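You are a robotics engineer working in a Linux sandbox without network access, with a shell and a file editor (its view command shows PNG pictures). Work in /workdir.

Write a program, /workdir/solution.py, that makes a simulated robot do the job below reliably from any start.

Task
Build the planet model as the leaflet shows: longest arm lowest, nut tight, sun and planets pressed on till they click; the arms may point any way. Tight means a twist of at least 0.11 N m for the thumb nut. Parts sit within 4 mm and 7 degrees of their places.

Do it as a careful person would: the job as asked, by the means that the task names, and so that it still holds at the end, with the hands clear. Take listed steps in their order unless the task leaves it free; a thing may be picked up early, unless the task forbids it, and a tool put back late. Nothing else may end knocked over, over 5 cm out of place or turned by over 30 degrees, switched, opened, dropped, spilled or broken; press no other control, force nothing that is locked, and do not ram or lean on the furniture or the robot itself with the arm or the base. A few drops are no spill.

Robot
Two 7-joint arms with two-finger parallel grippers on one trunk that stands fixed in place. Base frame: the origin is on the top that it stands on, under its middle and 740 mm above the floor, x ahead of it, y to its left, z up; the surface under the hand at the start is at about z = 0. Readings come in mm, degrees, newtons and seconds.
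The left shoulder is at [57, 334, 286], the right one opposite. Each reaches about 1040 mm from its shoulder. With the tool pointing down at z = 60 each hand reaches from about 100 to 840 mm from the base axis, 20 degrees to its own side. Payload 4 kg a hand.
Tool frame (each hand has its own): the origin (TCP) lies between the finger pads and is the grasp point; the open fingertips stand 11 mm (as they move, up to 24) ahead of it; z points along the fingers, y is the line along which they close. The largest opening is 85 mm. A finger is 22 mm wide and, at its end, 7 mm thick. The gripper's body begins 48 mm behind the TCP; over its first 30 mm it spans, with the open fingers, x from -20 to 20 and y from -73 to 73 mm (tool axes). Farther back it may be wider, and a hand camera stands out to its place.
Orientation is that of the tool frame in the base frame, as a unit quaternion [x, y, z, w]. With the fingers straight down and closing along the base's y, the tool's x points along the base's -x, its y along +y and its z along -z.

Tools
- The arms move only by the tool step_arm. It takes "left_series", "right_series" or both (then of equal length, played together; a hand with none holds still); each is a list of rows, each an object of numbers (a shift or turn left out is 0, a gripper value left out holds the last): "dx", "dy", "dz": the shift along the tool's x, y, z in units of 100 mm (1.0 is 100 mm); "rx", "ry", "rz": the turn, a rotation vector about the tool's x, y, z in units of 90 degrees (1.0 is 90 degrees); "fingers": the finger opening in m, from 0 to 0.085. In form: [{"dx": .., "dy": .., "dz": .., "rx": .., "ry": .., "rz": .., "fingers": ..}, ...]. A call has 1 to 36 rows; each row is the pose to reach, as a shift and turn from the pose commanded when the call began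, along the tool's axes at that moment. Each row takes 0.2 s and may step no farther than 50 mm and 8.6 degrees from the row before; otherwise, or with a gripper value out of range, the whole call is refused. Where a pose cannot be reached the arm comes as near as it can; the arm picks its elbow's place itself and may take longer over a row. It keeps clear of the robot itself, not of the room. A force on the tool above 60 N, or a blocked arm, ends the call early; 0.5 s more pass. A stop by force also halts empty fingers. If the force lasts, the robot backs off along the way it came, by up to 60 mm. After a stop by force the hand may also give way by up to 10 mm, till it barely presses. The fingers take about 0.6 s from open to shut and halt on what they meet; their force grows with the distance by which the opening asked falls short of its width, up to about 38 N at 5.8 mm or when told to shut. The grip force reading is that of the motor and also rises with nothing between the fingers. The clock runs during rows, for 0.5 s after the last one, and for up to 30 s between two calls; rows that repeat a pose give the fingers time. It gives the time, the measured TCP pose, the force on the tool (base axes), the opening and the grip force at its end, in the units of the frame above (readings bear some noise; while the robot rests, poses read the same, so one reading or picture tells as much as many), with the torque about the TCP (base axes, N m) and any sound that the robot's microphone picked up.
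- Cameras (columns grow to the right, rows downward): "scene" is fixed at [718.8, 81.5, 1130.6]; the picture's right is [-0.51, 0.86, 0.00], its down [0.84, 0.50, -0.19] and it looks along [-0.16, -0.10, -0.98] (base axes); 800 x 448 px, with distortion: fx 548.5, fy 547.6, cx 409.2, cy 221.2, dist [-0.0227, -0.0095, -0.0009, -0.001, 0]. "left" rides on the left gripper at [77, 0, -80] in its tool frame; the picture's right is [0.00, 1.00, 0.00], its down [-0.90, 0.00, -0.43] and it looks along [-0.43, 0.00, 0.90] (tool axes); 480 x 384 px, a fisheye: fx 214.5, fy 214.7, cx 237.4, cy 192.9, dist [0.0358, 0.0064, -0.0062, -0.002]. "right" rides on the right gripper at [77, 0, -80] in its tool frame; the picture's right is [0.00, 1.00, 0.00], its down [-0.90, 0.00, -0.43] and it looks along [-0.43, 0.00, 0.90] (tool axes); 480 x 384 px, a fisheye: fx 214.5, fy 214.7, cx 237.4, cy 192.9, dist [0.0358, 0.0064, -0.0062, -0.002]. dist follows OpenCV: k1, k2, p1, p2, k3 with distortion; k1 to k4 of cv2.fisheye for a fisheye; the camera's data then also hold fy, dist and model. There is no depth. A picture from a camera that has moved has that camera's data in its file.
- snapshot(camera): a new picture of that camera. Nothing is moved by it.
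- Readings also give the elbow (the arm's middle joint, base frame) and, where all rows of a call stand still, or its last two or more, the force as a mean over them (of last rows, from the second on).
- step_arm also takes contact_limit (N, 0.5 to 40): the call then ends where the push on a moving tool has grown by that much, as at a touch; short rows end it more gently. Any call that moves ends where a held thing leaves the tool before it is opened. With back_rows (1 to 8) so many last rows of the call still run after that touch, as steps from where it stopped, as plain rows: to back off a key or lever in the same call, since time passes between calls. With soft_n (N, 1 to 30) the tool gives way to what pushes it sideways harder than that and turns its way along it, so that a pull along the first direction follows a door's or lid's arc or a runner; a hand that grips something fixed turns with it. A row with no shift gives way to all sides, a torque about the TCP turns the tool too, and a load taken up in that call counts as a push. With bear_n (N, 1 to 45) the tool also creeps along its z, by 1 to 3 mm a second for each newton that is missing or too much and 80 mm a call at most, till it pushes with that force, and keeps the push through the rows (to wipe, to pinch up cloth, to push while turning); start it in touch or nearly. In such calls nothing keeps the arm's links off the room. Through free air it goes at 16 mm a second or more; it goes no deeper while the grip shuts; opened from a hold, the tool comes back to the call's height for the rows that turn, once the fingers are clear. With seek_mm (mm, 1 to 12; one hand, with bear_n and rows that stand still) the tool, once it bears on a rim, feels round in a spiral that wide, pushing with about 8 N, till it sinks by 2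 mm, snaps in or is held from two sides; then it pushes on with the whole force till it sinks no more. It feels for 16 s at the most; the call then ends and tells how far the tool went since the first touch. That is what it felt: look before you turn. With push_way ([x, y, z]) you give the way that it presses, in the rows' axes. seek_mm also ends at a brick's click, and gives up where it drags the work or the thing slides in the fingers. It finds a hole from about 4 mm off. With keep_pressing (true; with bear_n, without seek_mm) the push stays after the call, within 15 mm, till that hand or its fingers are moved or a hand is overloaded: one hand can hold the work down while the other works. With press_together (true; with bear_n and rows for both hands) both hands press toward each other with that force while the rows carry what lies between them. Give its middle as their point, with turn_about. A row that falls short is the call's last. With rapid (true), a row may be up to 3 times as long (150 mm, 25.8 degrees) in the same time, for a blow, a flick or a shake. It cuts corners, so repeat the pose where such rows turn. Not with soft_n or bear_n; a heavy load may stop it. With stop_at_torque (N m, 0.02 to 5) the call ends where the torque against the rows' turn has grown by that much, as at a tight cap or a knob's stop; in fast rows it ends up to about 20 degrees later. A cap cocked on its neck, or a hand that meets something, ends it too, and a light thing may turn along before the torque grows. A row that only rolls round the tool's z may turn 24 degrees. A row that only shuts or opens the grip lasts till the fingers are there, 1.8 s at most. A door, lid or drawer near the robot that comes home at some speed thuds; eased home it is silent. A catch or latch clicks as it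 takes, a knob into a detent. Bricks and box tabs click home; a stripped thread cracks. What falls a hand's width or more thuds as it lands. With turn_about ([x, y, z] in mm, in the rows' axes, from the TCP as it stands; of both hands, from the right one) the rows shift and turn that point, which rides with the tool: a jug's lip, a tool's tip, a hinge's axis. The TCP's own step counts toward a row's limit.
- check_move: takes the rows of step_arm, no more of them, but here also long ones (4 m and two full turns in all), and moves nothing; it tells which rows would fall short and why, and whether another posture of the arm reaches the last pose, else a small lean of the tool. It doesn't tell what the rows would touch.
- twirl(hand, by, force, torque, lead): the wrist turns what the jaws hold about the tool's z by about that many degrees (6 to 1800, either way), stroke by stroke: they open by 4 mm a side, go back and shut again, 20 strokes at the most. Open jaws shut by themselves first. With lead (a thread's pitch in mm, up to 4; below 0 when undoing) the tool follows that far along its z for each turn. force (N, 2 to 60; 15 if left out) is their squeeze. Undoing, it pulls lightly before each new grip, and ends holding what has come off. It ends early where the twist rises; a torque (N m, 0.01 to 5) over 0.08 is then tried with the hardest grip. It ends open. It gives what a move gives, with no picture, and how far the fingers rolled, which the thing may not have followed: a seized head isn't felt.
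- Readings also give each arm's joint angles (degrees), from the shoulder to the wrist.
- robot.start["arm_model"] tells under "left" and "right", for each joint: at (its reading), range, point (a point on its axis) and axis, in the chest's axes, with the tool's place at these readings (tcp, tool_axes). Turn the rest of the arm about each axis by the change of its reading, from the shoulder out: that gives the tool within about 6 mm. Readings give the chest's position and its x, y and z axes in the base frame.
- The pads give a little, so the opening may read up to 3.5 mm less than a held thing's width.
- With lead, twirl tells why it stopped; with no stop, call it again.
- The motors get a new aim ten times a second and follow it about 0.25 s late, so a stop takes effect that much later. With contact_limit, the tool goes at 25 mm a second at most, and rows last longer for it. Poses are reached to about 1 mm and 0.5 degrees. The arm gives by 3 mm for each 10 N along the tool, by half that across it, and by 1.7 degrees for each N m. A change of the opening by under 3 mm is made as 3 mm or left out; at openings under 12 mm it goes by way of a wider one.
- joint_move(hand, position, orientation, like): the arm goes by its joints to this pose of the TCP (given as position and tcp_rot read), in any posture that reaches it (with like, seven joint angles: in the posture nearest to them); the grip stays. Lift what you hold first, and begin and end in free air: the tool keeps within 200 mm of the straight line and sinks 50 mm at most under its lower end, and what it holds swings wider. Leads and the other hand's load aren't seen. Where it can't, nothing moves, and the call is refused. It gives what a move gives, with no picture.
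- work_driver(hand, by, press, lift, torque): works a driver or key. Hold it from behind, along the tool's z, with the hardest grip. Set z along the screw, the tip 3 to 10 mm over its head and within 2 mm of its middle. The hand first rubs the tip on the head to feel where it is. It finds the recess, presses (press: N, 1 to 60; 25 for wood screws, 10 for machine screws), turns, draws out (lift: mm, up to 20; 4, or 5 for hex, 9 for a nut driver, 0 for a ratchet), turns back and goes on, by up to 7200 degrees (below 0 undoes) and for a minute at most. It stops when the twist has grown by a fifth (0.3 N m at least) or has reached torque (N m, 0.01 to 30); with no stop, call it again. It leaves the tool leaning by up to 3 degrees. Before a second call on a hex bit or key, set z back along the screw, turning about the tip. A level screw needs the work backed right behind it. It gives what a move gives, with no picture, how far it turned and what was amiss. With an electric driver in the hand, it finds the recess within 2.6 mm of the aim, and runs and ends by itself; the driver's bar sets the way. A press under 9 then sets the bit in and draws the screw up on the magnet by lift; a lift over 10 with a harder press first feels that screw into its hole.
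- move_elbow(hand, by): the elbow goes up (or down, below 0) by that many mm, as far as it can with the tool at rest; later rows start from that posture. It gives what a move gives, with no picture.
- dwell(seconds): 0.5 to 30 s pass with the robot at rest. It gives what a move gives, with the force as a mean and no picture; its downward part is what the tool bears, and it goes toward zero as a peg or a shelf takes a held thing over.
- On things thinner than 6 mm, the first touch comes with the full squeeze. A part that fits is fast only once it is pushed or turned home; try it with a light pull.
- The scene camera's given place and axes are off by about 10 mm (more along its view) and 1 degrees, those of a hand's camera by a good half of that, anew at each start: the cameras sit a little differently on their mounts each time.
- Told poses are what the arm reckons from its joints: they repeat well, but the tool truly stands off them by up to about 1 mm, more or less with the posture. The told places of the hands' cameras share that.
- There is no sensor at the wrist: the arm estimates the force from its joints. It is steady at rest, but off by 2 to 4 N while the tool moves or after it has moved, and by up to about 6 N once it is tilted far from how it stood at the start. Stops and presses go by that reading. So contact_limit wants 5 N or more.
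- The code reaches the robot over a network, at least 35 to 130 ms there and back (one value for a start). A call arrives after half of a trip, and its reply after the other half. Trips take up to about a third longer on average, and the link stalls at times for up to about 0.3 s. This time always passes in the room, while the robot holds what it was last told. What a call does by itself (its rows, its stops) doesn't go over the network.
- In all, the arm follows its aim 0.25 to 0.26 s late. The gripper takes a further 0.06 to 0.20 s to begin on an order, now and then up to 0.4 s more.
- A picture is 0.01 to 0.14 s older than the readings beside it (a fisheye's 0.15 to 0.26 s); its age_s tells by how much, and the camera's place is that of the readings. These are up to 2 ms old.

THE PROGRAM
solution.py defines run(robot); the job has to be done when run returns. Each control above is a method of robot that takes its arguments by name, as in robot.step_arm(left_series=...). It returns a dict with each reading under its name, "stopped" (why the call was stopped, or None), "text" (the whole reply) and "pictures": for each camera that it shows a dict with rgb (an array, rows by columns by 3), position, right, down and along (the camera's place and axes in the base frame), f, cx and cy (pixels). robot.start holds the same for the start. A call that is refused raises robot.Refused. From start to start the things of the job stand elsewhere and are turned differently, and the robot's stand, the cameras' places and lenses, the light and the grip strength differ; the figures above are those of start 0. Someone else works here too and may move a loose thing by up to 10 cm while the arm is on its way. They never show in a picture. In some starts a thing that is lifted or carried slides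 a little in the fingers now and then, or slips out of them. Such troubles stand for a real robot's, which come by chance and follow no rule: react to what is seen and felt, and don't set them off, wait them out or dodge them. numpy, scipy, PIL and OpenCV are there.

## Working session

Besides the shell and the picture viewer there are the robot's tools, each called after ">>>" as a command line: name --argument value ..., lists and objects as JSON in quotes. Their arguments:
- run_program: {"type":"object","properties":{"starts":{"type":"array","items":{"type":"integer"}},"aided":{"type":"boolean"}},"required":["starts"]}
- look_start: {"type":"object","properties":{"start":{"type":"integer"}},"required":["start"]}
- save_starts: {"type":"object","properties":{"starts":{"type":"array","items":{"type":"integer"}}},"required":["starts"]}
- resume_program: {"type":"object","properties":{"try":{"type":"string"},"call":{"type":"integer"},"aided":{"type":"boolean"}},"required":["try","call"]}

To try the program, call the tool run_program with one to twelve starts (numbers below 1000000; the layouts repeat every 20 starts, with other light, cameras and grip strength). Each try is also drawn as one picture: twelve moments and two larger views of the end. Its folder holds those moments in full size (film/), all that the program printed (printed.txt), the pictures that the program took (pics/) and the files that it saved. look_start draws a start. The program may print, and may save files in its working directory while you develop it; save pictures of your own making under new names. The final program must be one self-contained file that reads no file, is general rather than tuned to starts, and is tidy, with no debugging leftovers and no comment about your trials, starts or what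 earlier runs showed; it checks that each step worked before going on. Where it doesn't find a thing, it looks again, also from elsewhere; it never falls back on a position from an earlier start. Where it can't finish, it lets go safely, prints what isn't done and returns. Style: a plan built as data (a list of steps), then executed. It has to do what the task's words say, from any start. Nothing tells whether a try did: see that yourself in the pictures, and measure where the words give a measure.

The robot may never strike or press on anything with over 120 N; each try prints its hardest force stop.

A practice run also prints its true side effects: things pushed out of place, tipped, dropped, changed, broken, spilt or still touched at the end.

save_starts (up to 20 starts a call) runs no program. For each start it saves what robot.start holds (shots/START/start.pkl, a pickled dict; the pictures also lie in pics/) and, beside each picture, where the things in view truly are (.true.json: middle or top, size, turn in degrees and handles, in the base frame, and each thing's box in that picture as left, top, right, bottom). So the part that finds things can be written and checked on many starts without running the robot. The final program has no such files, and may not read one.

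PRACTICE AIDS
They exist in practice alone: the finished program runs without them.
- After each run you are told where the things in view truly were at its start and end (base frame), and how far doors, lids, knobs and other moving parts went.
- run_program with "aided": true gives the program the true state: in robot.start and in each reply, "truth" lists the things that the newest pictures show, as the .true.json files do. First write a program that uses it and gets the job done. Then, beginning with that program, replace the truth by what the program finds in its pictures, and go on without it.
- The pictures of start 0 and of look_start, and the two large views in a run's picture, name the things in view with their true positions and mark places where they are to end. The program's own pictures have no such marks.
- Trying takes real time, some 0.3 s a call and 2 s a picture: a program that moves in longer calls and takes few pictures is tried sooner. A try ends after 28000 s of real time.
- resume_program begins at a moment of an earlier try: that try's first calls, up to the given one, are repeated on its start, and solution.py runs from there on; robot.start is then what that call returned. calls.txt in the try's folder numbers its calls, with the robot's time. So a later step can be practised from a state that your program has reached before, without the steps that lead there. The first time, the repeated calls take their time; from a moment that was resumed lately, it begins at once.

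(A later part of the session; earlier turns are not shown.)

```bash
cd /workdir/dev; for f in p[0-9]*_*.py; do awk -v f=${f:0:2} 'length>120{print f":"NR": "$0}' $f; done | sed 's/:  */: /' | head -130
```

```text
p2:112: """Poses from a to b: in a straight line if that is short and needs hardly a turn, else as the joints turn evenly."""
p3:70: near = [arc(end, UP, radius, eye, 0.85 * math.degrees(math.acos(radius / off)), 16) for end in (-face, face) if off > 1.5 * radius]
p4:35: cv2.fillConvexPoly(self.shown, cv2.convexHull(self.project(self.tool.to_world(box)).round().astype(np.int32)), 0)
p4:104: return pixels + offset[:, None] * normals, normals, np.where(np.isnan(colours[:, len(steps) // 2, 0]), np.nan, weight)
p4:152: merit = [unit(view.eye - point)[2] ** 4 / norm(view.eye - point) * np.isfinite(view.tones(around)).mean() ** 2 for view in views]
p4:185: kernel = (np.clip(outer + 0.5 - radius, 0, 1) - (np.clip(inner + 0.5 - radius, 0, 1) if inner else 0)).astype(np.float32)
p5:53: score = np.roll(long_edges, 26, 0).clip(0) * np.roll(-long_edges, -26, 0).clip(0) * cv2.blur(along_strip, (1, 36)).clip(0)
p5:80: numbers = least_squares(disagreement, numbers, loss="soft_l1", f_scale=2, args=([find_pad(views, side) for side in sides],)).x
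p5:98: mat = (cv2.blur(likeness(plan_picture(views, grid), (0, 0, 0), (0.3, 0.06, 0.06)), (3, 3)) > 0.5).astype(np.uint8)
p5:137: spots = itertools.product(np.arange(-LEAFLET_WIDTH / 2 + 6, LEAFLET_WIDTH / 2, 11), np.arange(6, LEAFLET_LENGTH, 11))
p6:13: """The table and the board, or else the dial, seen from above at several heights, without the things that are known."""
p6:24: self.likely = ((local > room.table[0]) & (local < room.table[1])).all(-1) * np.interp(off_board, (140, 200), (1.0, 0.6))
p6:53: score = contrast(middle, round_it) * np.isfinite(middle[..., 0]) * disc(likeness(tones, (-0.15, 0, 0), (0.5, 0.08, 0.08)), 6.5, 9.5) ** 3
p6:72: return [np.roll(image, shift, (0, 1)) for shift in whole_numbers(circle(np.zeros(3), UP, distance / PLAN_STEP, 12)[0][:, :2])]
p6:110: return seen_share(views, lambda eye: circle(pose.p, eye - pose.p, 0.55 * self.radius, 16)[0], self.tone, self.spread)
p6:118: tones = plan.tones(min((9, 13, 24), key=lambda height: abs(height - self.half_height * (2 if self.hole else 1))))
p6:150: candidates = [(score * (1.4 if self.last_seen is not None and norm(rough.p - self.last_seen) < 12 else 1), rough)
p6:151: for score, rough in self.candidates(plan) if all(norm(rough.p - spot) > 10 for spot in self.not_at)]
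p6:164: tries = [fit_pose([view], self.outline, guess.shifted(view.tool.R[:, 2] * slid), spread * (2.5, 1, 4, 1, 1, 1, 1),
p6:177: """Ways to take the part as (cost, the tool's pose, width): across its hole, and as nearly along it as can be."""
p6:184: cost = left_over + 0.25 * abs(pitch) + 0.25 * offset ** 2 + 1.5 * (self.depth - depth) + 20 * (depth < 3)
p6:208: return seen > 0.15 and colour * fit_pose(views, self.outline, pose, (1.5, 1.5, 1.5, 0.01, 0.01, 0.01), (5, 3, 2, 1.5))[1] > 0.33
p6:216: fits = [fit_pose([view.uncovered()], body, Pose(start), (2, 2, 2, 0.01, 0.01, 0.01), (6, 4, 3, 2)) for start in starts]
p6:223: directions = np.column_stack([np.sqrt(1 - height ** 2) * np.cos(angle), np.sqrt(1 - height ** 2) * np.sin(angle), height])
p6:232: inside, outside = (area @ np.where(seen, light, 0) / np.maximum(area @ seen.astype(float), 1) for area in (spot, round_it))
p6:280: on_edge = [Pose(pose.p + UP * (self.radius - self.half_height), turn(90 * heading(angle))) for angle in range(0, 180, 30)]
p6:284: """A flat ring stays flat. The fit counts for less if it leans, or if the hole would have to show dark and doesn't."""
p6:295: return super().shows_at(views, pose) and fit_pose(views, self.outline, pose, (1, 1, 1.5, 0.01, 0.01, 0.01), (3, 2, 1.5))[1] > 0.44
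p6:322: return joined(drum_outline(HUB_RADIUS - 0.25, self.half_height - 0.3, self.hole, eye), self.bar_outline(eye, HUB_RADIUS + 3))
p6:328: return joined(rod_outline(root, foot, 3, eye, int(norm(root - foot) / 3)), rod_outline(foot + UP, cap, 2, eye, 4),
p6:349: lines = np.array([[(x, y, 0) for x in np.linspace(HUB_RADIUS + 4, self.reach + 4, 30)] for y in (-3, 3, -10, 10)])
p6:369: leans = [(level, 0) for level in (0, 0.5, 1)[:1 + 2 * (norm(tilt) > 2)]] + [(0, pitch) for pitch in (12, -12, 24, -24)]
p6:391: parts += [(RingedBall if name == "Saturn" else Ball)(name, planet[0], *planet[2:]) for name, planet in planets.items()]
p7:9: ahead = np.array([77 - distance * math.sin(math.radians(back)), aside, distance * math.cos(math.radians(back)) - 80])
p7:34: parts = [part.filling() for part in self.parts.values() if part.pose and not part.holder and part not in without]
p7:107: return next((way for way in self.ways(hand, goal) if self.is_free(hand, way, max(hand.gap, gap or 0), mind_other)), None)
p7:150: for pitch, farther, swing in itertools.product((0, 20, 40, -20), (0, 40, 100), (0, 45, -45, 90, -90, 140, -140)):
p7:153: pose, gap = viewing_pose(point, distance + farther, axes, aside=aside), None if self.held_by(hand) else 85
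p8:41: self.pegs = self.pegs[np.abs(self.room.bench.to_local(self.pegs[:, :3]) - self.room.bench.to_local(middle)).max(1) > reach / 2]
p8:43: plan = Plan(views, self.room, np.concatenate([self.obstacles(), self.base_filling(DIAL_RADIUS)]), middle, reach)
p8:68: if other is part or not other.pose or norm(other.pose.p - middle) < reach and self.is_gone(views, other)]
p8:74: views = [view for aside in (-70, 70) for view in self.look_at(at_height(part.last_seen, 0), 300, aside=aside)]
p8:79: views += [view for angle in range(distance, distance + 360, 90) for view in self.look_at(self.post + 70 * heading(angle), distance)]
p8:92: views = [view for aside in (-50, 50) for view in self.look_at(before.p, 165, hands, yaw, aside) or self.look_at(before.p, 165)]
p8:129: cost += 25 * sum(turned(pose.R, poor.R) < 25 and norm((pose.p - poor.p)[:2]) < 12 for poor in part.poor_grips)
p8:131: if cost >= best or min(self.gripper_room(tight, width, others), self.gripper_room(tight, width + OPENING, everything)) < 0:
p8:135: total = cost + handicap[hand] + (turned(pose.R, hand.pose.R) if norm(hand.pose.p - pose.p) < 200 else 180) / 30
p8:139: if slack > 2 and total < best and min(self.gripper_room(backed(pose, by), width + OPENING, everything) for by in (15, 30, 45)) > 0:
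p8:209: looking, axes = frame @ Pose((0, side * 60, 0), tool_axes(side * 90, 90)), frame.R @ tool_axes(-side * 90, 80)
p8:212: for hand, pose, gap in ((holder, showing, None), (viewer, looking, 85), (viewer, backed(looking, 110), 85)))
p8:231: ball.grip, ball.stood_upright = Pose(ball.grip.p, turn_onto(UP, unit(at_height(axis + [1e-3, 0, 0], max(axis[2], 0.0))))), False
p8:243: lowest_part, lowest_finger = (balls[:, 2] - balls[:, 3]).min(), (box_points(gripper_boxes(part.width + 4)) @ R.T)[..., 2].min()
p8:251: spots = plan_grid(self.room.bench, 35 - self.room.board[:2], self.room.board[:2] - 35, 35, BOARD_TOP).reshape(-1, 3)
p8:254: roomy = np.minimum.reduce([apart.min(1) * 3, apart[:, obstacles[:, 2] > 20].min(1), self.room.wall_distance(spots) - 40,
p8:256: awkward = sum((np.abs(np.linalg.norm(spots - either.links.column, axis=1) - 510) - 130).clip(0) for either in self.hands)
p8:278: and self.can_stay(hand, pose.shifted(UP * 30), room=15) and self.way_to(hand, pose.shifted(UP * 15))):
p9:18: views = [view.without(np.concatenate([self.obstacles()] + [part.filling(view.tool @ part.grip) for part in self.held_by(view.hand)]))
p9:62: """For each way round, the least turn (if any) that takes an arm out of a grasp's way, as the pushing finger's poses."""
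p9:73: return Pose(at_height(frame.to_world([arm.reach, -sense * (girth + 7 + away), 0]), height + tip_reach(0)), tool_axes(angle + yaw))
p9:82: if (all(self.gripper_room(pose, 0, others) > 0 and self.arm_room(hand, pose) > 4 for pose in poses)
p9:89: return min(self.gripper_room(backed(grasp.pose, by), grasp.width + OPENING, balls) for by in (8, 25, 45, 90)) > 2.5
p9:104: arms = sorted(self.mounted_arms(), key=lambda arm: np.linalg.norm(self.overhang(arm)[:, :2] - part.pose.p[:2], axis=1).min())
p9:166: goals.append((min(*clear, 65) + sum(np.minimum(clear, 90)) / 10 + 4 * min(better, 15) + 8 * (worse > 8), goal))
p9:210: above = [other.filling() for other in self.parts.values() if other.mounted and other.pose.p[2] > part.pose.p[2] + 5]
p9:211: if views and part.shows_at([view.without(np.concatenate(above + [np.zeros((1, 4))])) for view in views], part.pose):
p9:218: if not part.pose and not part.holder and part.last_seen is not None and norm((part.last_seen - self.pin_of(part))[:2]) < 80:
p9:275: seen, quality = fit_pose(views, arm.pin_outline, Pose(top, arm.pose.R), (play, 3, 0.3, 0.5, 0.5, 1), (8, 5, 3, 1.5), arm.pose.R)
p9:282: beside = [over.shifted(at_height(over.R @ [-40, side * 55, 0], height)) for height in (0, 20, 40) for side in (1, -1)]
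p9:312: """Lower a held ball from just above its pin, feeling round if need be; tells whether the pin went into the socket."""
p9:362: for swing, lean, hand in itertools.product((0, 30, -30, 60, -60, 90, -90), (-20, 20, -30, 30), self.nearer_hands(self.post - ball.pose.p)):
p9:365: if self.gripper_room(pose, 8, beside) > 0 and all(self.can_stay(hand, backed(pose, by), 8 + OPENING, 0) for by in (0, 20, 45)):
p9:401: self.push(ball, min(self.hands, key=lambda hand: (not self.pressing_pose(hand, ball), norm(hand.pose.p - ball.pose.p))))
```

```bash
cd /workdir/dev; ls; wc -l p[0-9]*_*.py; cat p1_geom.py p2_kin.py
```

```text
ba.py
build.sh
cals.pkl
crop.py
devhelp.py
dial.py
dry.py
dry.sh
e0.py
e1.py
e2.py
e3.py
e4.py
e5.py
e6.py
e7.py
e8.py
e9.py
ed1.py
ed10.py
ed11.py
ed12.py
ed13.py
ed14.py
ed2.py
ed3.py
ed4.py
ed5.py
ed6.py
ed7.py
ed8.py
ed9.py
gridv.py
lg.sh
lib0.py
mkstates.py
mont.py
off.py
old
p1_geom.py
p2_kin.py
p3_parts.py
p4_view.py
p5_room.py
p6_model.py
p7_shop.py
p8_skills.py
p9_build.py
pr.sh
pt.py
resume.json
show.py
states.pkl
sub.py
t.py
t1.py
t2.py
t3.py
t4.py
t5.py
t6.py
t7.py
t8.py
t_kin.py
tdet.py
tinsp.py
vis.py
   118 p1_geom.py
   195 p2_kin.py
    74 p3_parts.py
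   186 p4_view.py
   154 p5_room.py
   394 p6_model.py
   201 p7_shop.py
   288 p8_skills.py
   478 p9_build.py
  2088 total
import collections
import contextlib
import copy
import itertools
import math

import cv2
import numpy as np
from scipy import ndimage
from scipy.optimize import least_squares
from scipy.spatial.transform import Rotation

UP = np.array([0.0, 0.0, 1.0])
POINTING_DOWN = np.diag([1.0, -1.0, -1.0])


class Trouble(Exception):
    """A step did not work out; the message says what was seen or felt."""


# ---------------------------------------------------------------- geometry (mm, degrees)

def norm(v):
    return float(np.linalg.norm(v))


def unit(v):
    v = np.asarray(v, float)
    return v / (np.linalg.norm(v, axis=-1, keepdims=True) + 1e-12)


def turn(rotvec):
    """Rotation matrix of a rotation vector."""
    x, y, z = rotvec
    size = math.sqrt(x * x + y * y + z * z)
    if size < 1e-9:
        return np.eye(3)
    k = np.array([[0, -z, y], [z, 0, -x], [-y, x, 0]]) / size
    return np.eye(3) + math.sin(math.radians(size)) * k + (1 - math.cos(math.radians(size))) * k @ k


def rotvec_of(R):
    return Rotation.from_matrix(R).as_rotvec(degrees=True)


def turned(a, b):
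    """The angle between two orientations."""
    return math.degrees(math.acos(min(1.0, max(-1.0, (np.vdot(a, b) - 1) / 2))))


def angle_between(a, b):
    return math.degrees(math.atan2(norm(np.cross(a, b)), float(np.dot(a, b))))


def turn_onto(a, b):
    """The smallest rotation that takes direction a to direction b."""
    axis = np.cross(a, b)
    if norm(axis) < 1e-9:
        axis = across(a)[0]
    return turn(unit(axis) * angle_between(a, b))


def across(axis):
    """Two unit vectors at right angles to an axis and to each other."""
    axis = unit(axis)
    u = unit(np.cross([0.0, 1.0, 0.0] if abs(axis[1]) < 0.9 else [1.0, 0.0, 0.0], axis))
    return u, np.cross(axis, u)


def wrap(angle):
    return (angle + 180.0) % 360.0 - 180.0


def heading(angle):
    return np.array([math.cos(math.radians(angle)), math.sin(math.radians(angle)), 0.0])


def bearing(v):
    return math.degrees(math.atan2(v[1], v[0]))


def at_height(p, z):
    return np.array([p[0], p[1], z], float)


def tool_axes(yaw, pitch=0.0, roll=0.0):
    """A tool pointing down with its camera towards yaw; pitch swings the fingers to the camera's side."""
    return turn(UP * yaw) @ POINTING_DOWN @ turn([roll, 0, 0]) @ turn([0, pitch, 0])


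def yaw_of(R):
    """Where the tool's camera would face if the tool were set pointing down."""
    return bearing((turn_onto(R[:, 2], -UP) @ R)[:, 0])


class Pose:
    def __init__(self, p, R=None):
        self.p = np.array(p, float)
        self.R = np.eye(3) if R is None else np.array(R, float)

    def __matmul__(self, other):
        return Pose(self.p + self.R @ other.p, self.R @ other.R)

    def inverse(self):
        return Pose(-self.R.T @ self.p, self.R.T)

    def to_world(self, points):
        return np.asarray(points, float) @ self.R.T + self.p

    def to_local(self, points):
        return (np.asarray(points, float) - self.p) @ self.R

    def shifted(self, by):
        return Pose(self.p + by, self.R)


def backed(pose, by):
    return pose.shifted(-by * pose.R[:, 2])


# ---------------------------------------------------------------- the robot's arms

UPPER_ARM, FOREARM = 421.0, 314.5
ELBOW_SWING = 2.6  # mm that the elbow may swing out for each degree that the tool turns


class Linkage:
    """One arm's joints, for telling beforehand what it reaches with its elbow up."""

    def __init__(self, start, side):
        model = start["arm_model"][side]
        chest = Pose(start["chest position"], np.array(start["chest axes"]).T)
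        self.zero = np.array(model["at"], float)
        self.limits = np.array(model["range"], float)
        self.limits[4:6] = (-120, 120), (6, self.limits[5, 1])  # the wrist is never to flip over
        self.points = chest.to_world(model["point"])
        self.axes = unit(np.array(model["axis"]) @ chest.R.T)
        u, _, vt = np.linalg.svd(chest.R @ np.array(model["tool_axes"]).T)
        self.tool = Pose(chest.to_world(model["tcp"]), u @ vt)
        self.column = at_height(self.points[0], 0.0)
        self.hand_length = (self.tool.p - self.points[5]) @ self.tool.R[:, 2]

    def forward(self, q):
        """The tool's pose, and each joint's point and axis."""
        R, t = np.eye(3), np.zeros(3)
        points, axes = np.empty((7, 3)), np.empty((7, 3))
        for i in range(7):
            points[i], axes[i] = R @ self.points[i] + t, R @ self.axes[i]
            R = R @ turn(self.axes[i] * (q[i] - self.zero[i]))
            t = points[i] - R @ self.points[i]
        return Pose(t, R) @ self.tool, points, axes

    def middle_line(self, q):
        """Points along the arm from above the shoulder on; the last five are past the wrist, the camera among them."""
        tool, joints, _ = self.forward(q)
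        return np.concatenate([np.linspace(joints[1], joints[3], 5)[2:], np.linspace(joints[3], joints[5], 6),
                               np.linspace(joints[5], tool.p, 5)[1:], [tool.to_world([50, 0, -130])]])

    def slack(self, q):
        """How many degrees are left to the nearest joint limit; a nearly straight elbow counts as one."""
        return min((q - self.limits[:, 0]).min(), (self.limits[:, 1] - q).min(), (q[3] - 12.0) / 2)

    def solve(self, pose):
        """The joint angles of the elbow-up posture for a pose, or None where the arm is too short or too long."""
        wrist = backed(pose, self.hand_length).p
        aim = wrist - at_height(self.column, self.points[1][2])
        for _ in range(3):
            span = norm(aim)
            if not 180.0 < span < UPPER_ARM + FOREARM:
                return None
            raised, inner = (math.degrees(math.acos((UPPER_ARM ** 2 + b ** 2 - c ** 2) / (2 * UPPER_ARM * b)))
                             for b, c in ((span, FOREARM), (FOREARM, span)))
            q = np.array([self.axes[0][2] * bearing(aim), angle_between(UP, aim) - raised, 0, 180 - inner, 0, 0, 0])
            straight, _, axes = self.forward(q)
            aim += wrist - backed(straight, self.hand_length).p
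        hinge = np.cross(straight.R[:, 2], pose.R[:, 2])
        q[4] = math.degrees(math.atan2(axes[4] @ np.cross(axes[5], hinge), axes[5] @ hinge))
        q[5] = angle_between(straight.R[:, 2], pose.R[:, 2])
        q[6] = rotvec_of(turn(-axes[5] * q[5]) @ turn(-axes[4] * q[4]) @ pose.R @ straight.R.T) @ axes[6]
        return q


class Hand:
    """Moves one hand along straight lines and keeps its newest readings."""

    def __init__(self, robot, side, readings):
        self.robot, self.side, self.readings, self.offset = robot, side, readings, np.zeros(3)
        self.links, self.aim, self.sounds = Linkage(robot.start, side), self.pose, ""
        self.tool_from_camera, self.mount_error, self.mat_tone = None, np.zeros(6), np.array([4.55, -0.07, 0.02])

    def read(self, name):
        return np.array(self.readings[f"{self.side}_{name}"], float)

    @property
    def pose(self):
        return Pose(self.read("position") + self.offset, Rotation.from_quat(self.read("tcp_rot")).as_matrix())

    @property
    def gap(self):
        return float(self.read("finger_gap"))

    def call(self, control, **arguments):
        try:
            reply = getattr(self.robot, control)(**arguments)
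        except self.robot.Refused as refusal:
            raise Trouble(f"{control} was refused: {refusal}") from refusal
        self.readings.update({name: value for name, value in reply.items() if name in self.readings})
        self.sounds += f" {reply.get('heard', '')}"
        if "hand" in arguments:
            self.aim = self.pose
        return reply

    def play(self, poses, gap=None, **options):
        """Rows count from the pose last commanded; the aim, our reckoning of it, is drawn towards the readings."""
        rows = []
        for pose in poses:
            numbers = np.r_[self.aim.to_local(pose.p) / 100, rotvec_of(self.aim.R.T @ pose.R) / 90].round(6)
            rows.append(dict(zip(("dx", "dy", "dz", "rx", "ry", "rz"), map(float, numbers))))
            if gap is not None:
                rows[-1]["fingers"] = float(np.clip(gap, 0, 85)) / 1000
        reply = self.call("step_arm", **{f"{self.side}_series": rows}, **options)
        last, now = poses[-1], self.pose
        if reply["stopped"] or "bear_n" in options or norm(now.p - last.p) > 1.5:
            self.aim = now
        else:
            self.aim = Pose(last.p + 0.35 * (now.p - last.p), turn(0.35 * rotvec_of(now.R @ last.R.T)) @ last.R)
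        return reply

    def between(self, a, b, stride):
        """Poses from a to b: in a straight line if that is short and needs hardly a turn, else as the joints turn evenly."""
        shift, spin = b.p - a.p, rotvec_of(b.R @ a.R.T)
        ends = [None] if norm(shift[:2]) < 165 and norm(spin) < 10 else [self.links.solve(a), self.links.solve(b)]

        def poses(count):
            if any(q is None for q in ends):
                return [Pose(a.p + t * shift, turn(t * spin) @ a.R) for t in np.linspace(0, 1, count + 1)]
            return [self.links.forward(q)[0] for q in np.linspace(*ends, count + 1)]

        longest = max(max(norm(y.p - x.p) / stride, turned(x.R, y.R) / 7.6) for x, y in itertools.pairwise(poses(8)))
        return poses(max(1, math.ceil(8 * longest)))[1:-1] + [b]

    def path(self, goals):
        poses = []
        for goal in goals:
            poses += self.between(poses[-1] if poses else self.pose, goal, 45.0)
        return poses

    def elbow_drift(self):
        """How far the elbow has swung away from its highest place."""
        q = self.links.solve(self.pose)
        return 0.0 if q is None else norm(self.read("elbow") - self.links.forward(q)[1][3])

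    def move(self, *goals, gap=None, leeway=None):
        """Go through the goals in free air. Turns swing the elbow out; it is raised before that exceeds the leeway."""
        poses = self.path(goals)
        while poses:
            count = math.ceil(len(poses) / math.ceil(len(poses) / 36))
            if leeway is not None:
                swing = ELBOW_SWING * np.cumsum([turned(a.R, b.R) for a, b in zip([self.pose] + poses, poses[:count])])
                if self.elbow_drift() > max(leeway - swing[-1], 35):
                    self.call("move_elbow", hand=self.side, by=200)
                count = max(min(count, 3), np.searchsorted(swing, leeway - self.elbow_drift(), "right"))
            reply, end = self.play(poses[:count], gap), poses[count - 1]
            if not reply["stopped"] and norm(self.pose.p - end.p) > 3:
                reply = self.play(self.path([end, end]), gap)
            if reply["stopped"] or norm(self.pose.p - end.p) > 6:
                raise Trouble(f"the {self.side} hand did not get there: {reply['stopped'] or 'out of reach'}")
            poses = poses[count:]
        if leeway is not None and self.elbow_drift() > leeway + 60:
            self.call("move_elbow", hand=self.side, by=200)

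    def settle(self, goal, within=0.5):
        """Go to a pose exactly. The joints stick in small steps, so a miss is mended by coming in anew."""
        self.move(goal)
        for _ in range(3):
            if norm((self.pose.p - goal.p) * (1, 1, 0.5)) > within:
                self.move(backed(goal, 4), goal)

    def swing_to(self, goal):
        """Go by the joints into the elbow-up posture of a pose."""
        q = self.links.solve(goal)
        if q is None:
            raise Trouble(f"the {self.side} hand does not reach {goal.p.round()}")
        self.call("joint_move", hand=self.side, position=(goal.p - self.offset).tolist(),
                  orientation=Rotation.from_matrix(goal.R).as_quat().tolist(), like=q.tolist())

    def straighten(self):
        """Go back into the elbow-up posture if the wrist has flipped over."""
        q = self.links.solve(self.pose)
        if q is not None and self.links.slack(q) > 0 and self.read("joint angles")[5] < 0:
            self.swing_to(self.pose)

    def look(self):
        self.call("dwell", seconds=0.5)
        return View(self, self.call("snapshot", camera=self.side)["pictures"][self.side])

    def fingers(self, gap, rows=1):
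        return self.play([self.aim] * rows, gap)

    def feel(self, goal, limit, stride=4.0):
        """Go slowly towards a pose until something pushes back."""
        return self.play(self.between(self.aim, goal, max(stride, norm(goal.p - self.aim.p) / 34)), contact_limit=limit)

    def bear_down(self, force, **options):
        return self.play([self.aim] * 4, bear_n=force, push_way=(-UP @ self.aim.R).tolist(), **options)

    def ease_off(self):
        """Rise till the tool no longer bears down on anything."""
        for _ in range(8):
            force = self.read("ft_force")[2]
            if force > 3.5:
                self.play([self.aim.shifted(UP * 0.35 * (force - 1))] * 2)
                self.aim = self.pose
```

```bash
cd /workdir/dev; cat p3_parts.py p4_view.py
```

```text
# ---------------------------------------------------------------- the gripper's shape, in tool axes

def tip_reach(gap):
    """How far the fingertips stand ahead of the TCP at this opening."""
    return math.sqrt(57.4 ** 2 - (gap / 2 - 5.5) ** 2) - 33.4


def gripper_boxes(gap):
    """Rows of (x0, y0, z0, x1, y1, z1); the first four are the pads."""
    tip, inner = tip_reach(gap), gap / 2
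    finger = [(-11, inner, tip - 5, 11, inner + 7, tip), (-11, inner, tip - 37, 11, inner + 13, tip - 5),
              (-19, inner, -35, 19, inner + 33, tip - 37), (-20, 14, -90, 20, 65 + 0.14 * gap, -35)]
    both = [box for x0, y0, z0, x1, y1, z1 in finger for box in ((x0, y0, z0, x1, y1, z1), (x0, -y1, z0, x1, -y0, z1))]
    body = [(-20, -20, -90, 20, 20, -48), (-38, -42, -180, 38, 42, -88), (-55, -25, -121, -29, 25, -84),
            (37, -10, -123, 62, 10, -102), (59, -22, -115, 97, 22, -83), (37, -55, -178, 85, 55, -130),
            (-46, -46, -355, 46, 46, -180)]
    return np.array(both + body, float)


def box_points(boxes):
    """The corners and the middles of the edges and faces of each box."""
    share = np.array(list(itertools.product((0, 0.5, 1), repeat=3)))
    return boxes[:, None, :3] + share * (boxes[:, None, 3:] - boxes[:, None, :3])


def box_distance(points, low, high):
    outside = np.maximum(low - points, points - high)
    return np.linalg.norm(np.maximum(outside, 0), axis=-1) + np.minimum(outside.max(-1), 0)


# ---------------------------------------------------------------- outlines: (points, directions along the edge)

def circle(middle, axis, radius, count=48):
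    u, v = across(axis)
    angles = np.linspace(0, 2 * np.pi, count, endpoint=False)[:, None]
    return middle + radius * (np.cos(angles) * u + np.sin(angles) * v), np.cos(angles) * v - np.sin(angles) * u


def arc(middle, axis, radius, towards, span, count):
    v = unit(np.cross(axis, towards))
    u = np.cross(v, unit(axis))
    angles = np.radians(np.linspace(-span, span, count))[:, None]
    return middle + radius * (np.cos(angles) * u + np.sin(angles) * v), np.cos(angles) * v - np.sin(angles) * u


def line(a, b, count):
    a, b = np.asarray(a, float), np.asarray(b, float)
    return a + ((np.arange(count) + 0.5) / count)[:, None] * (b - a), np.tile(unit(b - a), (count, 1))


def joined(*outlines):
    return tuple(np.concatenate(column) for column in zip(*outlines))


def sphere_outline(middle, radius, eye, count=40):
    distance = norm(eye - middle)
    shrink = radius / distance
    return circle(middle + (eye - middle) * shrink ** 2, eye - middle, radius * math.sqrt(1 - shrink ** 2), count)


def rod_outline(a, b, radius, eye, count):
    side = radius * unit(np.cross(np.subtract(b, a), eye - np.asarray(a, float)))
    return joined(line(a + side, b + side, count), line(a - side, b - side, count))


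def drum_outline(radius, half_height, hole, eye):
    """A short cylinder about z with a hole: the face that is seen and the near edge of the other, or its side."""
    face, off = UP * math.copysign(half_height, eye[2]), math.hypot(eye[0], eye[1])
    near = [arc(end, UP, radius, eye, 0.85 * math.degrees(math.acos(radius / off)), 16) for end in (-face, face) if off > 1.5 * radius]
    sides = [rod_outline(face, -face, radius, eye, 8)] if abs(eye[2]) < off else []
    if abs(eye[2]) < 0.35 * off:
        return joined(*near, *sides)
    return joined(circle(face, UP, radius), circle(face, UP, hole, 20), *near[:1], *sides)

# ---------------------------------------------------------------- pictures

def tone_of(rgb):
    """Log brightness, redness and blueness; shade changes only the first."""
    logs = np.log(rgb + 6.0)
    return np.stack([logs.mean(-1), logs[..., 0] - logs[..., 1], logs[..., 2] - logs[..., 1]], -1)


def whole_numbers(values):
    return np.round(values).astype(int).tolist()


def sample(image, pixels, outside=0):
    flat = np.clip(pixels, -9, 9999).reshape(-1, pixels.shape[-2], 2).astype(np.float32)
    values = cv2.remap(image, flat, None, cv2.INTER_LINEAR, borderValue=(outside,) * 3)
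    return values.reshape(pixels.shape[:-1] + image.shape[2:])


class View:
    """A picture of a hand's camera, with the gripper and the lens's dark corners blanked out."""

    thin_lines = False

    def __init__(self, hand, picture):
        u, _, vt = np.linalg.svd(np.column_stack([picture["right"], picture["down"], picture["along"]]))
        self.hand, self.gap, self.told = hand, hand.gap, Pose(picture["position"], u @ vt)
        hand.tool_from_camera = hand.tool_from_camera or self.told.inverse() @ hand.pose
        self.focal, self.middle = np.array([picture["f"], picture["fy"]]), np.array([picture["cx"], picture["cy"]])
        self.bend = np.r_[picture["dist"][::-1], 1.0]
        self.rgb = np.ascontiguousarray(picture["rgb"], np.uint8)
        self.shown = np.zeros(self.rgb.shape[:2], np.uint8)
        cv2.circle(self.shown, whole_numbers(self.middle), int(1.08 * self.focal[0]), 255, -1)
        for box in box_points(gripper_boxes(hand.gap)[:9]):
            cv2.fillConvexPoly(self.shown, cv2.convexHull(self.project(self.tool.to_world(box)).round().astype(np.int32)), 0)

    @property
    def tool(self):
        return self.told.shifted(self.hand.offset) @ self.hand.tool_from_camera

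    def camera(self, mount_error=None):
        error = self.hand.mount_error if mount_error is None else mount_error
        return self.told.shifted(self.hand.offset) @ Pose(error[:3], turn(error[3:]))

    @property
    def eye(self):
        return self.camera().p

    def project(self, points, mount_error=None):
        q = self.camera(mount_error).to_local(points)
        off = np.hypot(q[..., 0], q[..., 1]) + 1e-9
        angle = np.minimum(np.arctan2(off, q[..., 2]), 1.5)
        return q[..., :2] * (angle * np.polyval(self.bend, angle ** 2) / off)[..., None] * self.focal + self.middle

    def rays(self, pixels):
        m = (np.asarray(pixels, float) - self.middle) / self.focal
        bent = angle = np.hypot(m[..., 0], m[..., 1]) + 1e-9
        for _ in range(6):
            angle = bent / np.polyval(self.bend, angle ** 2)
        return np.concatenate([m * (np.sin(angle) / bent)[..., None], np.cos(angle)[..., None]], -1) @ self.camera().R.T

    def colours(self, pixels):
        """NaN where they are blanked out."""
        return np.where(sample(self.shown, pixels)[..., None] == 255, sample(self.rgb, pixels), np.float32("nan"))

    def tones(self, points):
        """The tone seen at each point against that of the board's mat."""
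        return tone_of(self.colours(self.project(points))) - self.hand.mat_tone

    def variant(self, **changes):
        twin = copy.copy(self)
        vars(twin).update(changes)
        return twin

    def without(self, balls):
        """The view with what these balls (x, y, z, radius) cover blanked out."""
        shown, local = self.shown.copy(), self.camera().to_local(balls[:, :3])
        balls, local = balls[local[:, 2] > 10], local[local[:, 2] > 10]
        radii = 1.1 * self.focal[0] * balls[:, 3] / np.linalg.norm(local, axis=1) + 1
        for pixel, radius in zip(whole_numbers(self.project(balls[:, :3])), whole_numbers(radii)):
            cv2.circle(shown, pixel, radius, 0, -1)
        return self.variant(shown=shown)

    def uncovered(self):
        return self.variant(shown=np.full_like(self.shown, 255))

    def trace(self, points, directions, reach):
        """For each point of an outline the clearest edge (or thin light line) within reach pixels across it."""
        pixels = self.project(points)
        along = unit(self.project(points + 0.1 * directions) - pixels)
        normals = np.stack([-along[:, 1], along[:, 0]], -1)
        steps = np.arange(-reach - 2, reach + 2.01, 0.25)
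        strips = pixels[:, None] + steps[:, None] * normals[:, None]
        colours = sum(self.colours(strips + shift * along[:, None]) for shift in (-0.8, 0, 0.8)) / 3
        slope = ndimage.gaussian_filter1d(colours, 2.4, axis=1, order=2 if self.thin_lines else 1, truncate=3)
        strength = -16 * slope[..., :2].sum(-1) if self.thin_lines else 4 * np.linalg.norm(slope, axis=-1)
        strength = np.nan_to_num(strength)[:, 7:-7]
        before, peak, after = strength[:, :-2], strength[:, 1:-1], strength[:, 2:]
        merit = peak * ((peak > before) & (peak >= after) & (before * after > 0)) / (1 + (steps[8:-8] / reach) ** 2)
        rows, best = np.arange(len(points)), merit.argmax(1)
        a, b, c = before[rows, best], peak[rows, best], after[rows, best]
        offset = steps[8:-8][best] + 0.25 * np.clip((a - c) / (2 * (a - 2 * b + c) - 1e-6), -1, 1)
        weight = np.clip((merit[rows, best] - 2.5) / 10, 0, 1)
        return pixels + offset[:, None] * normals, normals, np.where(np.isnan(colours[:, len(steps) // 2, 0]), np.nan, weight)


def fit_outline(views, outline, guess, spread, reaches=(5, 3, 2)):
    """Adjust the numbers that outline(numbers, view) depends on till it lies on the edges in all views.

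    Returns them and the share of the visible outline that met an edge."""
    numbers = guess = np.array(guess, float)

    def misses(trial):
        return np.concatenate([((view.project(outline(trial, view)[0]) - pixels) * normals).sum(1)
                               for view, (pixels, normals, _) in zip(views, traces)])

    for reach in reaches:
        traces = [view.trace(*outline(numbers, view), reach) for view in views]
        weight = np.concatenate([trace[2] for trace in traces])
        visible, weight = ~np.isnan(weight), np.nan_to_num(weight)
        for softness in (0.5 * reach, 0.3 * reach, 0.2 * reach):
            miss = misses(numbers)
            J = np.column_stack([(misses(numbers + 0.02 * step) - miss) / 0.02 for step in np.eye(len(guess))])
            trust = weight / (1 + (miss / softness) ** 2)
            prior = 1 / np.square(spread) * np.ones(len(guess))
            numbers = numbers - np.linalg.solve(J.T @ (J * trust[:, None]) + np.diag(prior),
                                                J.T @ (trust * miss) + prior * (numbers - guess))
    met = np.sqrt(weight) / (1 + (misses(numbers) / 0.9) ** 4)
    return numbers, met.sum() / max(visible.sum(), 0.4 * len(visible))


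def fit_pose(views, outline, pose, spread, reaches=(5, 3, 2), axes=np.eye(3)):
    """Shift and turn a pose along these axes till its outline fits; outline(eye) is in the pose's own frame.

    A seventh spread tells by how many per cent the outline may seem too large or too small."""
    shapes = {view: outline(pose.to_local(view.eye)) for view in views}

    def moved(numbers):
        return Pose(pose.p + axes @ numbers[:3], turn(axes @ numbers[3:6]) @ pose.R)

    def placed(numbers, view):
        trial = moved(numbers)
        return trial.to_world(shapes[view][0] * (1 + numbers[6:].sum() / 100)), shapes[view][1] @ trial.R.T

    numbers, quality = fit_outline(views, placed, np.zeros(len(spread)), spread, reaches)
    return moved(numbers), quality


def best_views(views, point, count):
    """The views that show a point most steeply and from nearest."""
    around = circle(point, UP, 10, 8)[0]
    merit = [unit(view.eye - point)[2] ** 4 / norm(view.eye - point) * np.isfinite(view.tones(around)).mean() ** 2 for view in views]
    return [views[i] for i in np.argsort(merit)[::-1][:count] if merit[i] >= 0.15 * max(merit)]


def plan_grid(frame, low, high, step, z):
    """Points of a level grid in a frame; the first index runs along its x."""
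    x, y = np.meshgrid(np.arange(low[0], high[0], step), np.arange(low[1], high[1], step), indexing="ij")
    return frame.to_world(np.stack([x, y, np.full_like(x, z, float)], -1))


def plan_picture(views, grid, reach=450.0):
    """The tones on a level grid, mostly from the views that look down on it steeply and from near by."""
    tones, weights = np.zeros(grid.shape, np.float32), np.zeros(grid.shape[:2], np.float32)
    for view in views:
        near = np.abs(grid[..., :2] - view.eye[:2]).max(-1) < reach
        window = np.ix_(near.any(1), near.any(0))
        if near.any():
            seen, sight = view.tones(grid[window]), view.eye - grid[window]
            weight = (unit(sight)[..., 2] ** 10 / np.square(sight).sum(-1)) * np.isfinite(seen[..., 0])
            tones[window] += np.nan_to_num(seen) * weight[..., None]
            weights[window] += weight
    return tones / np.where(weights > 0, weights, np.nan)[..., None]


def likeness(tones, tone, spread):
    """1 where the tones are this one, falling to 0; 0 where nothing was seen."""
    return np.nan_to_num(np.exp(-0.5 * np.square((tones - tone) / spread).sum(-1) ** 2 / 4)).astype(np.float32)


def ring_mean(image, inner, outer):
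    """The mean over a ring (radii in pixels) about each pixel."""
    span = np.arange(-math.ceil(outer), math.ceil(outer) + 1)
    radius = np.hypot(span[:, None], span)
    kernel = (np.clip(outer + 0.5 - radius, 0, 1) - (np.clip(inner + 0.5 - radius, 0, 1) if inner else 0)).astype(np.float32)
    return cv2.filter2D(image, -1, kernel / kernel.sum(), borderType=cv2.BORDER_CONSTANT)
```

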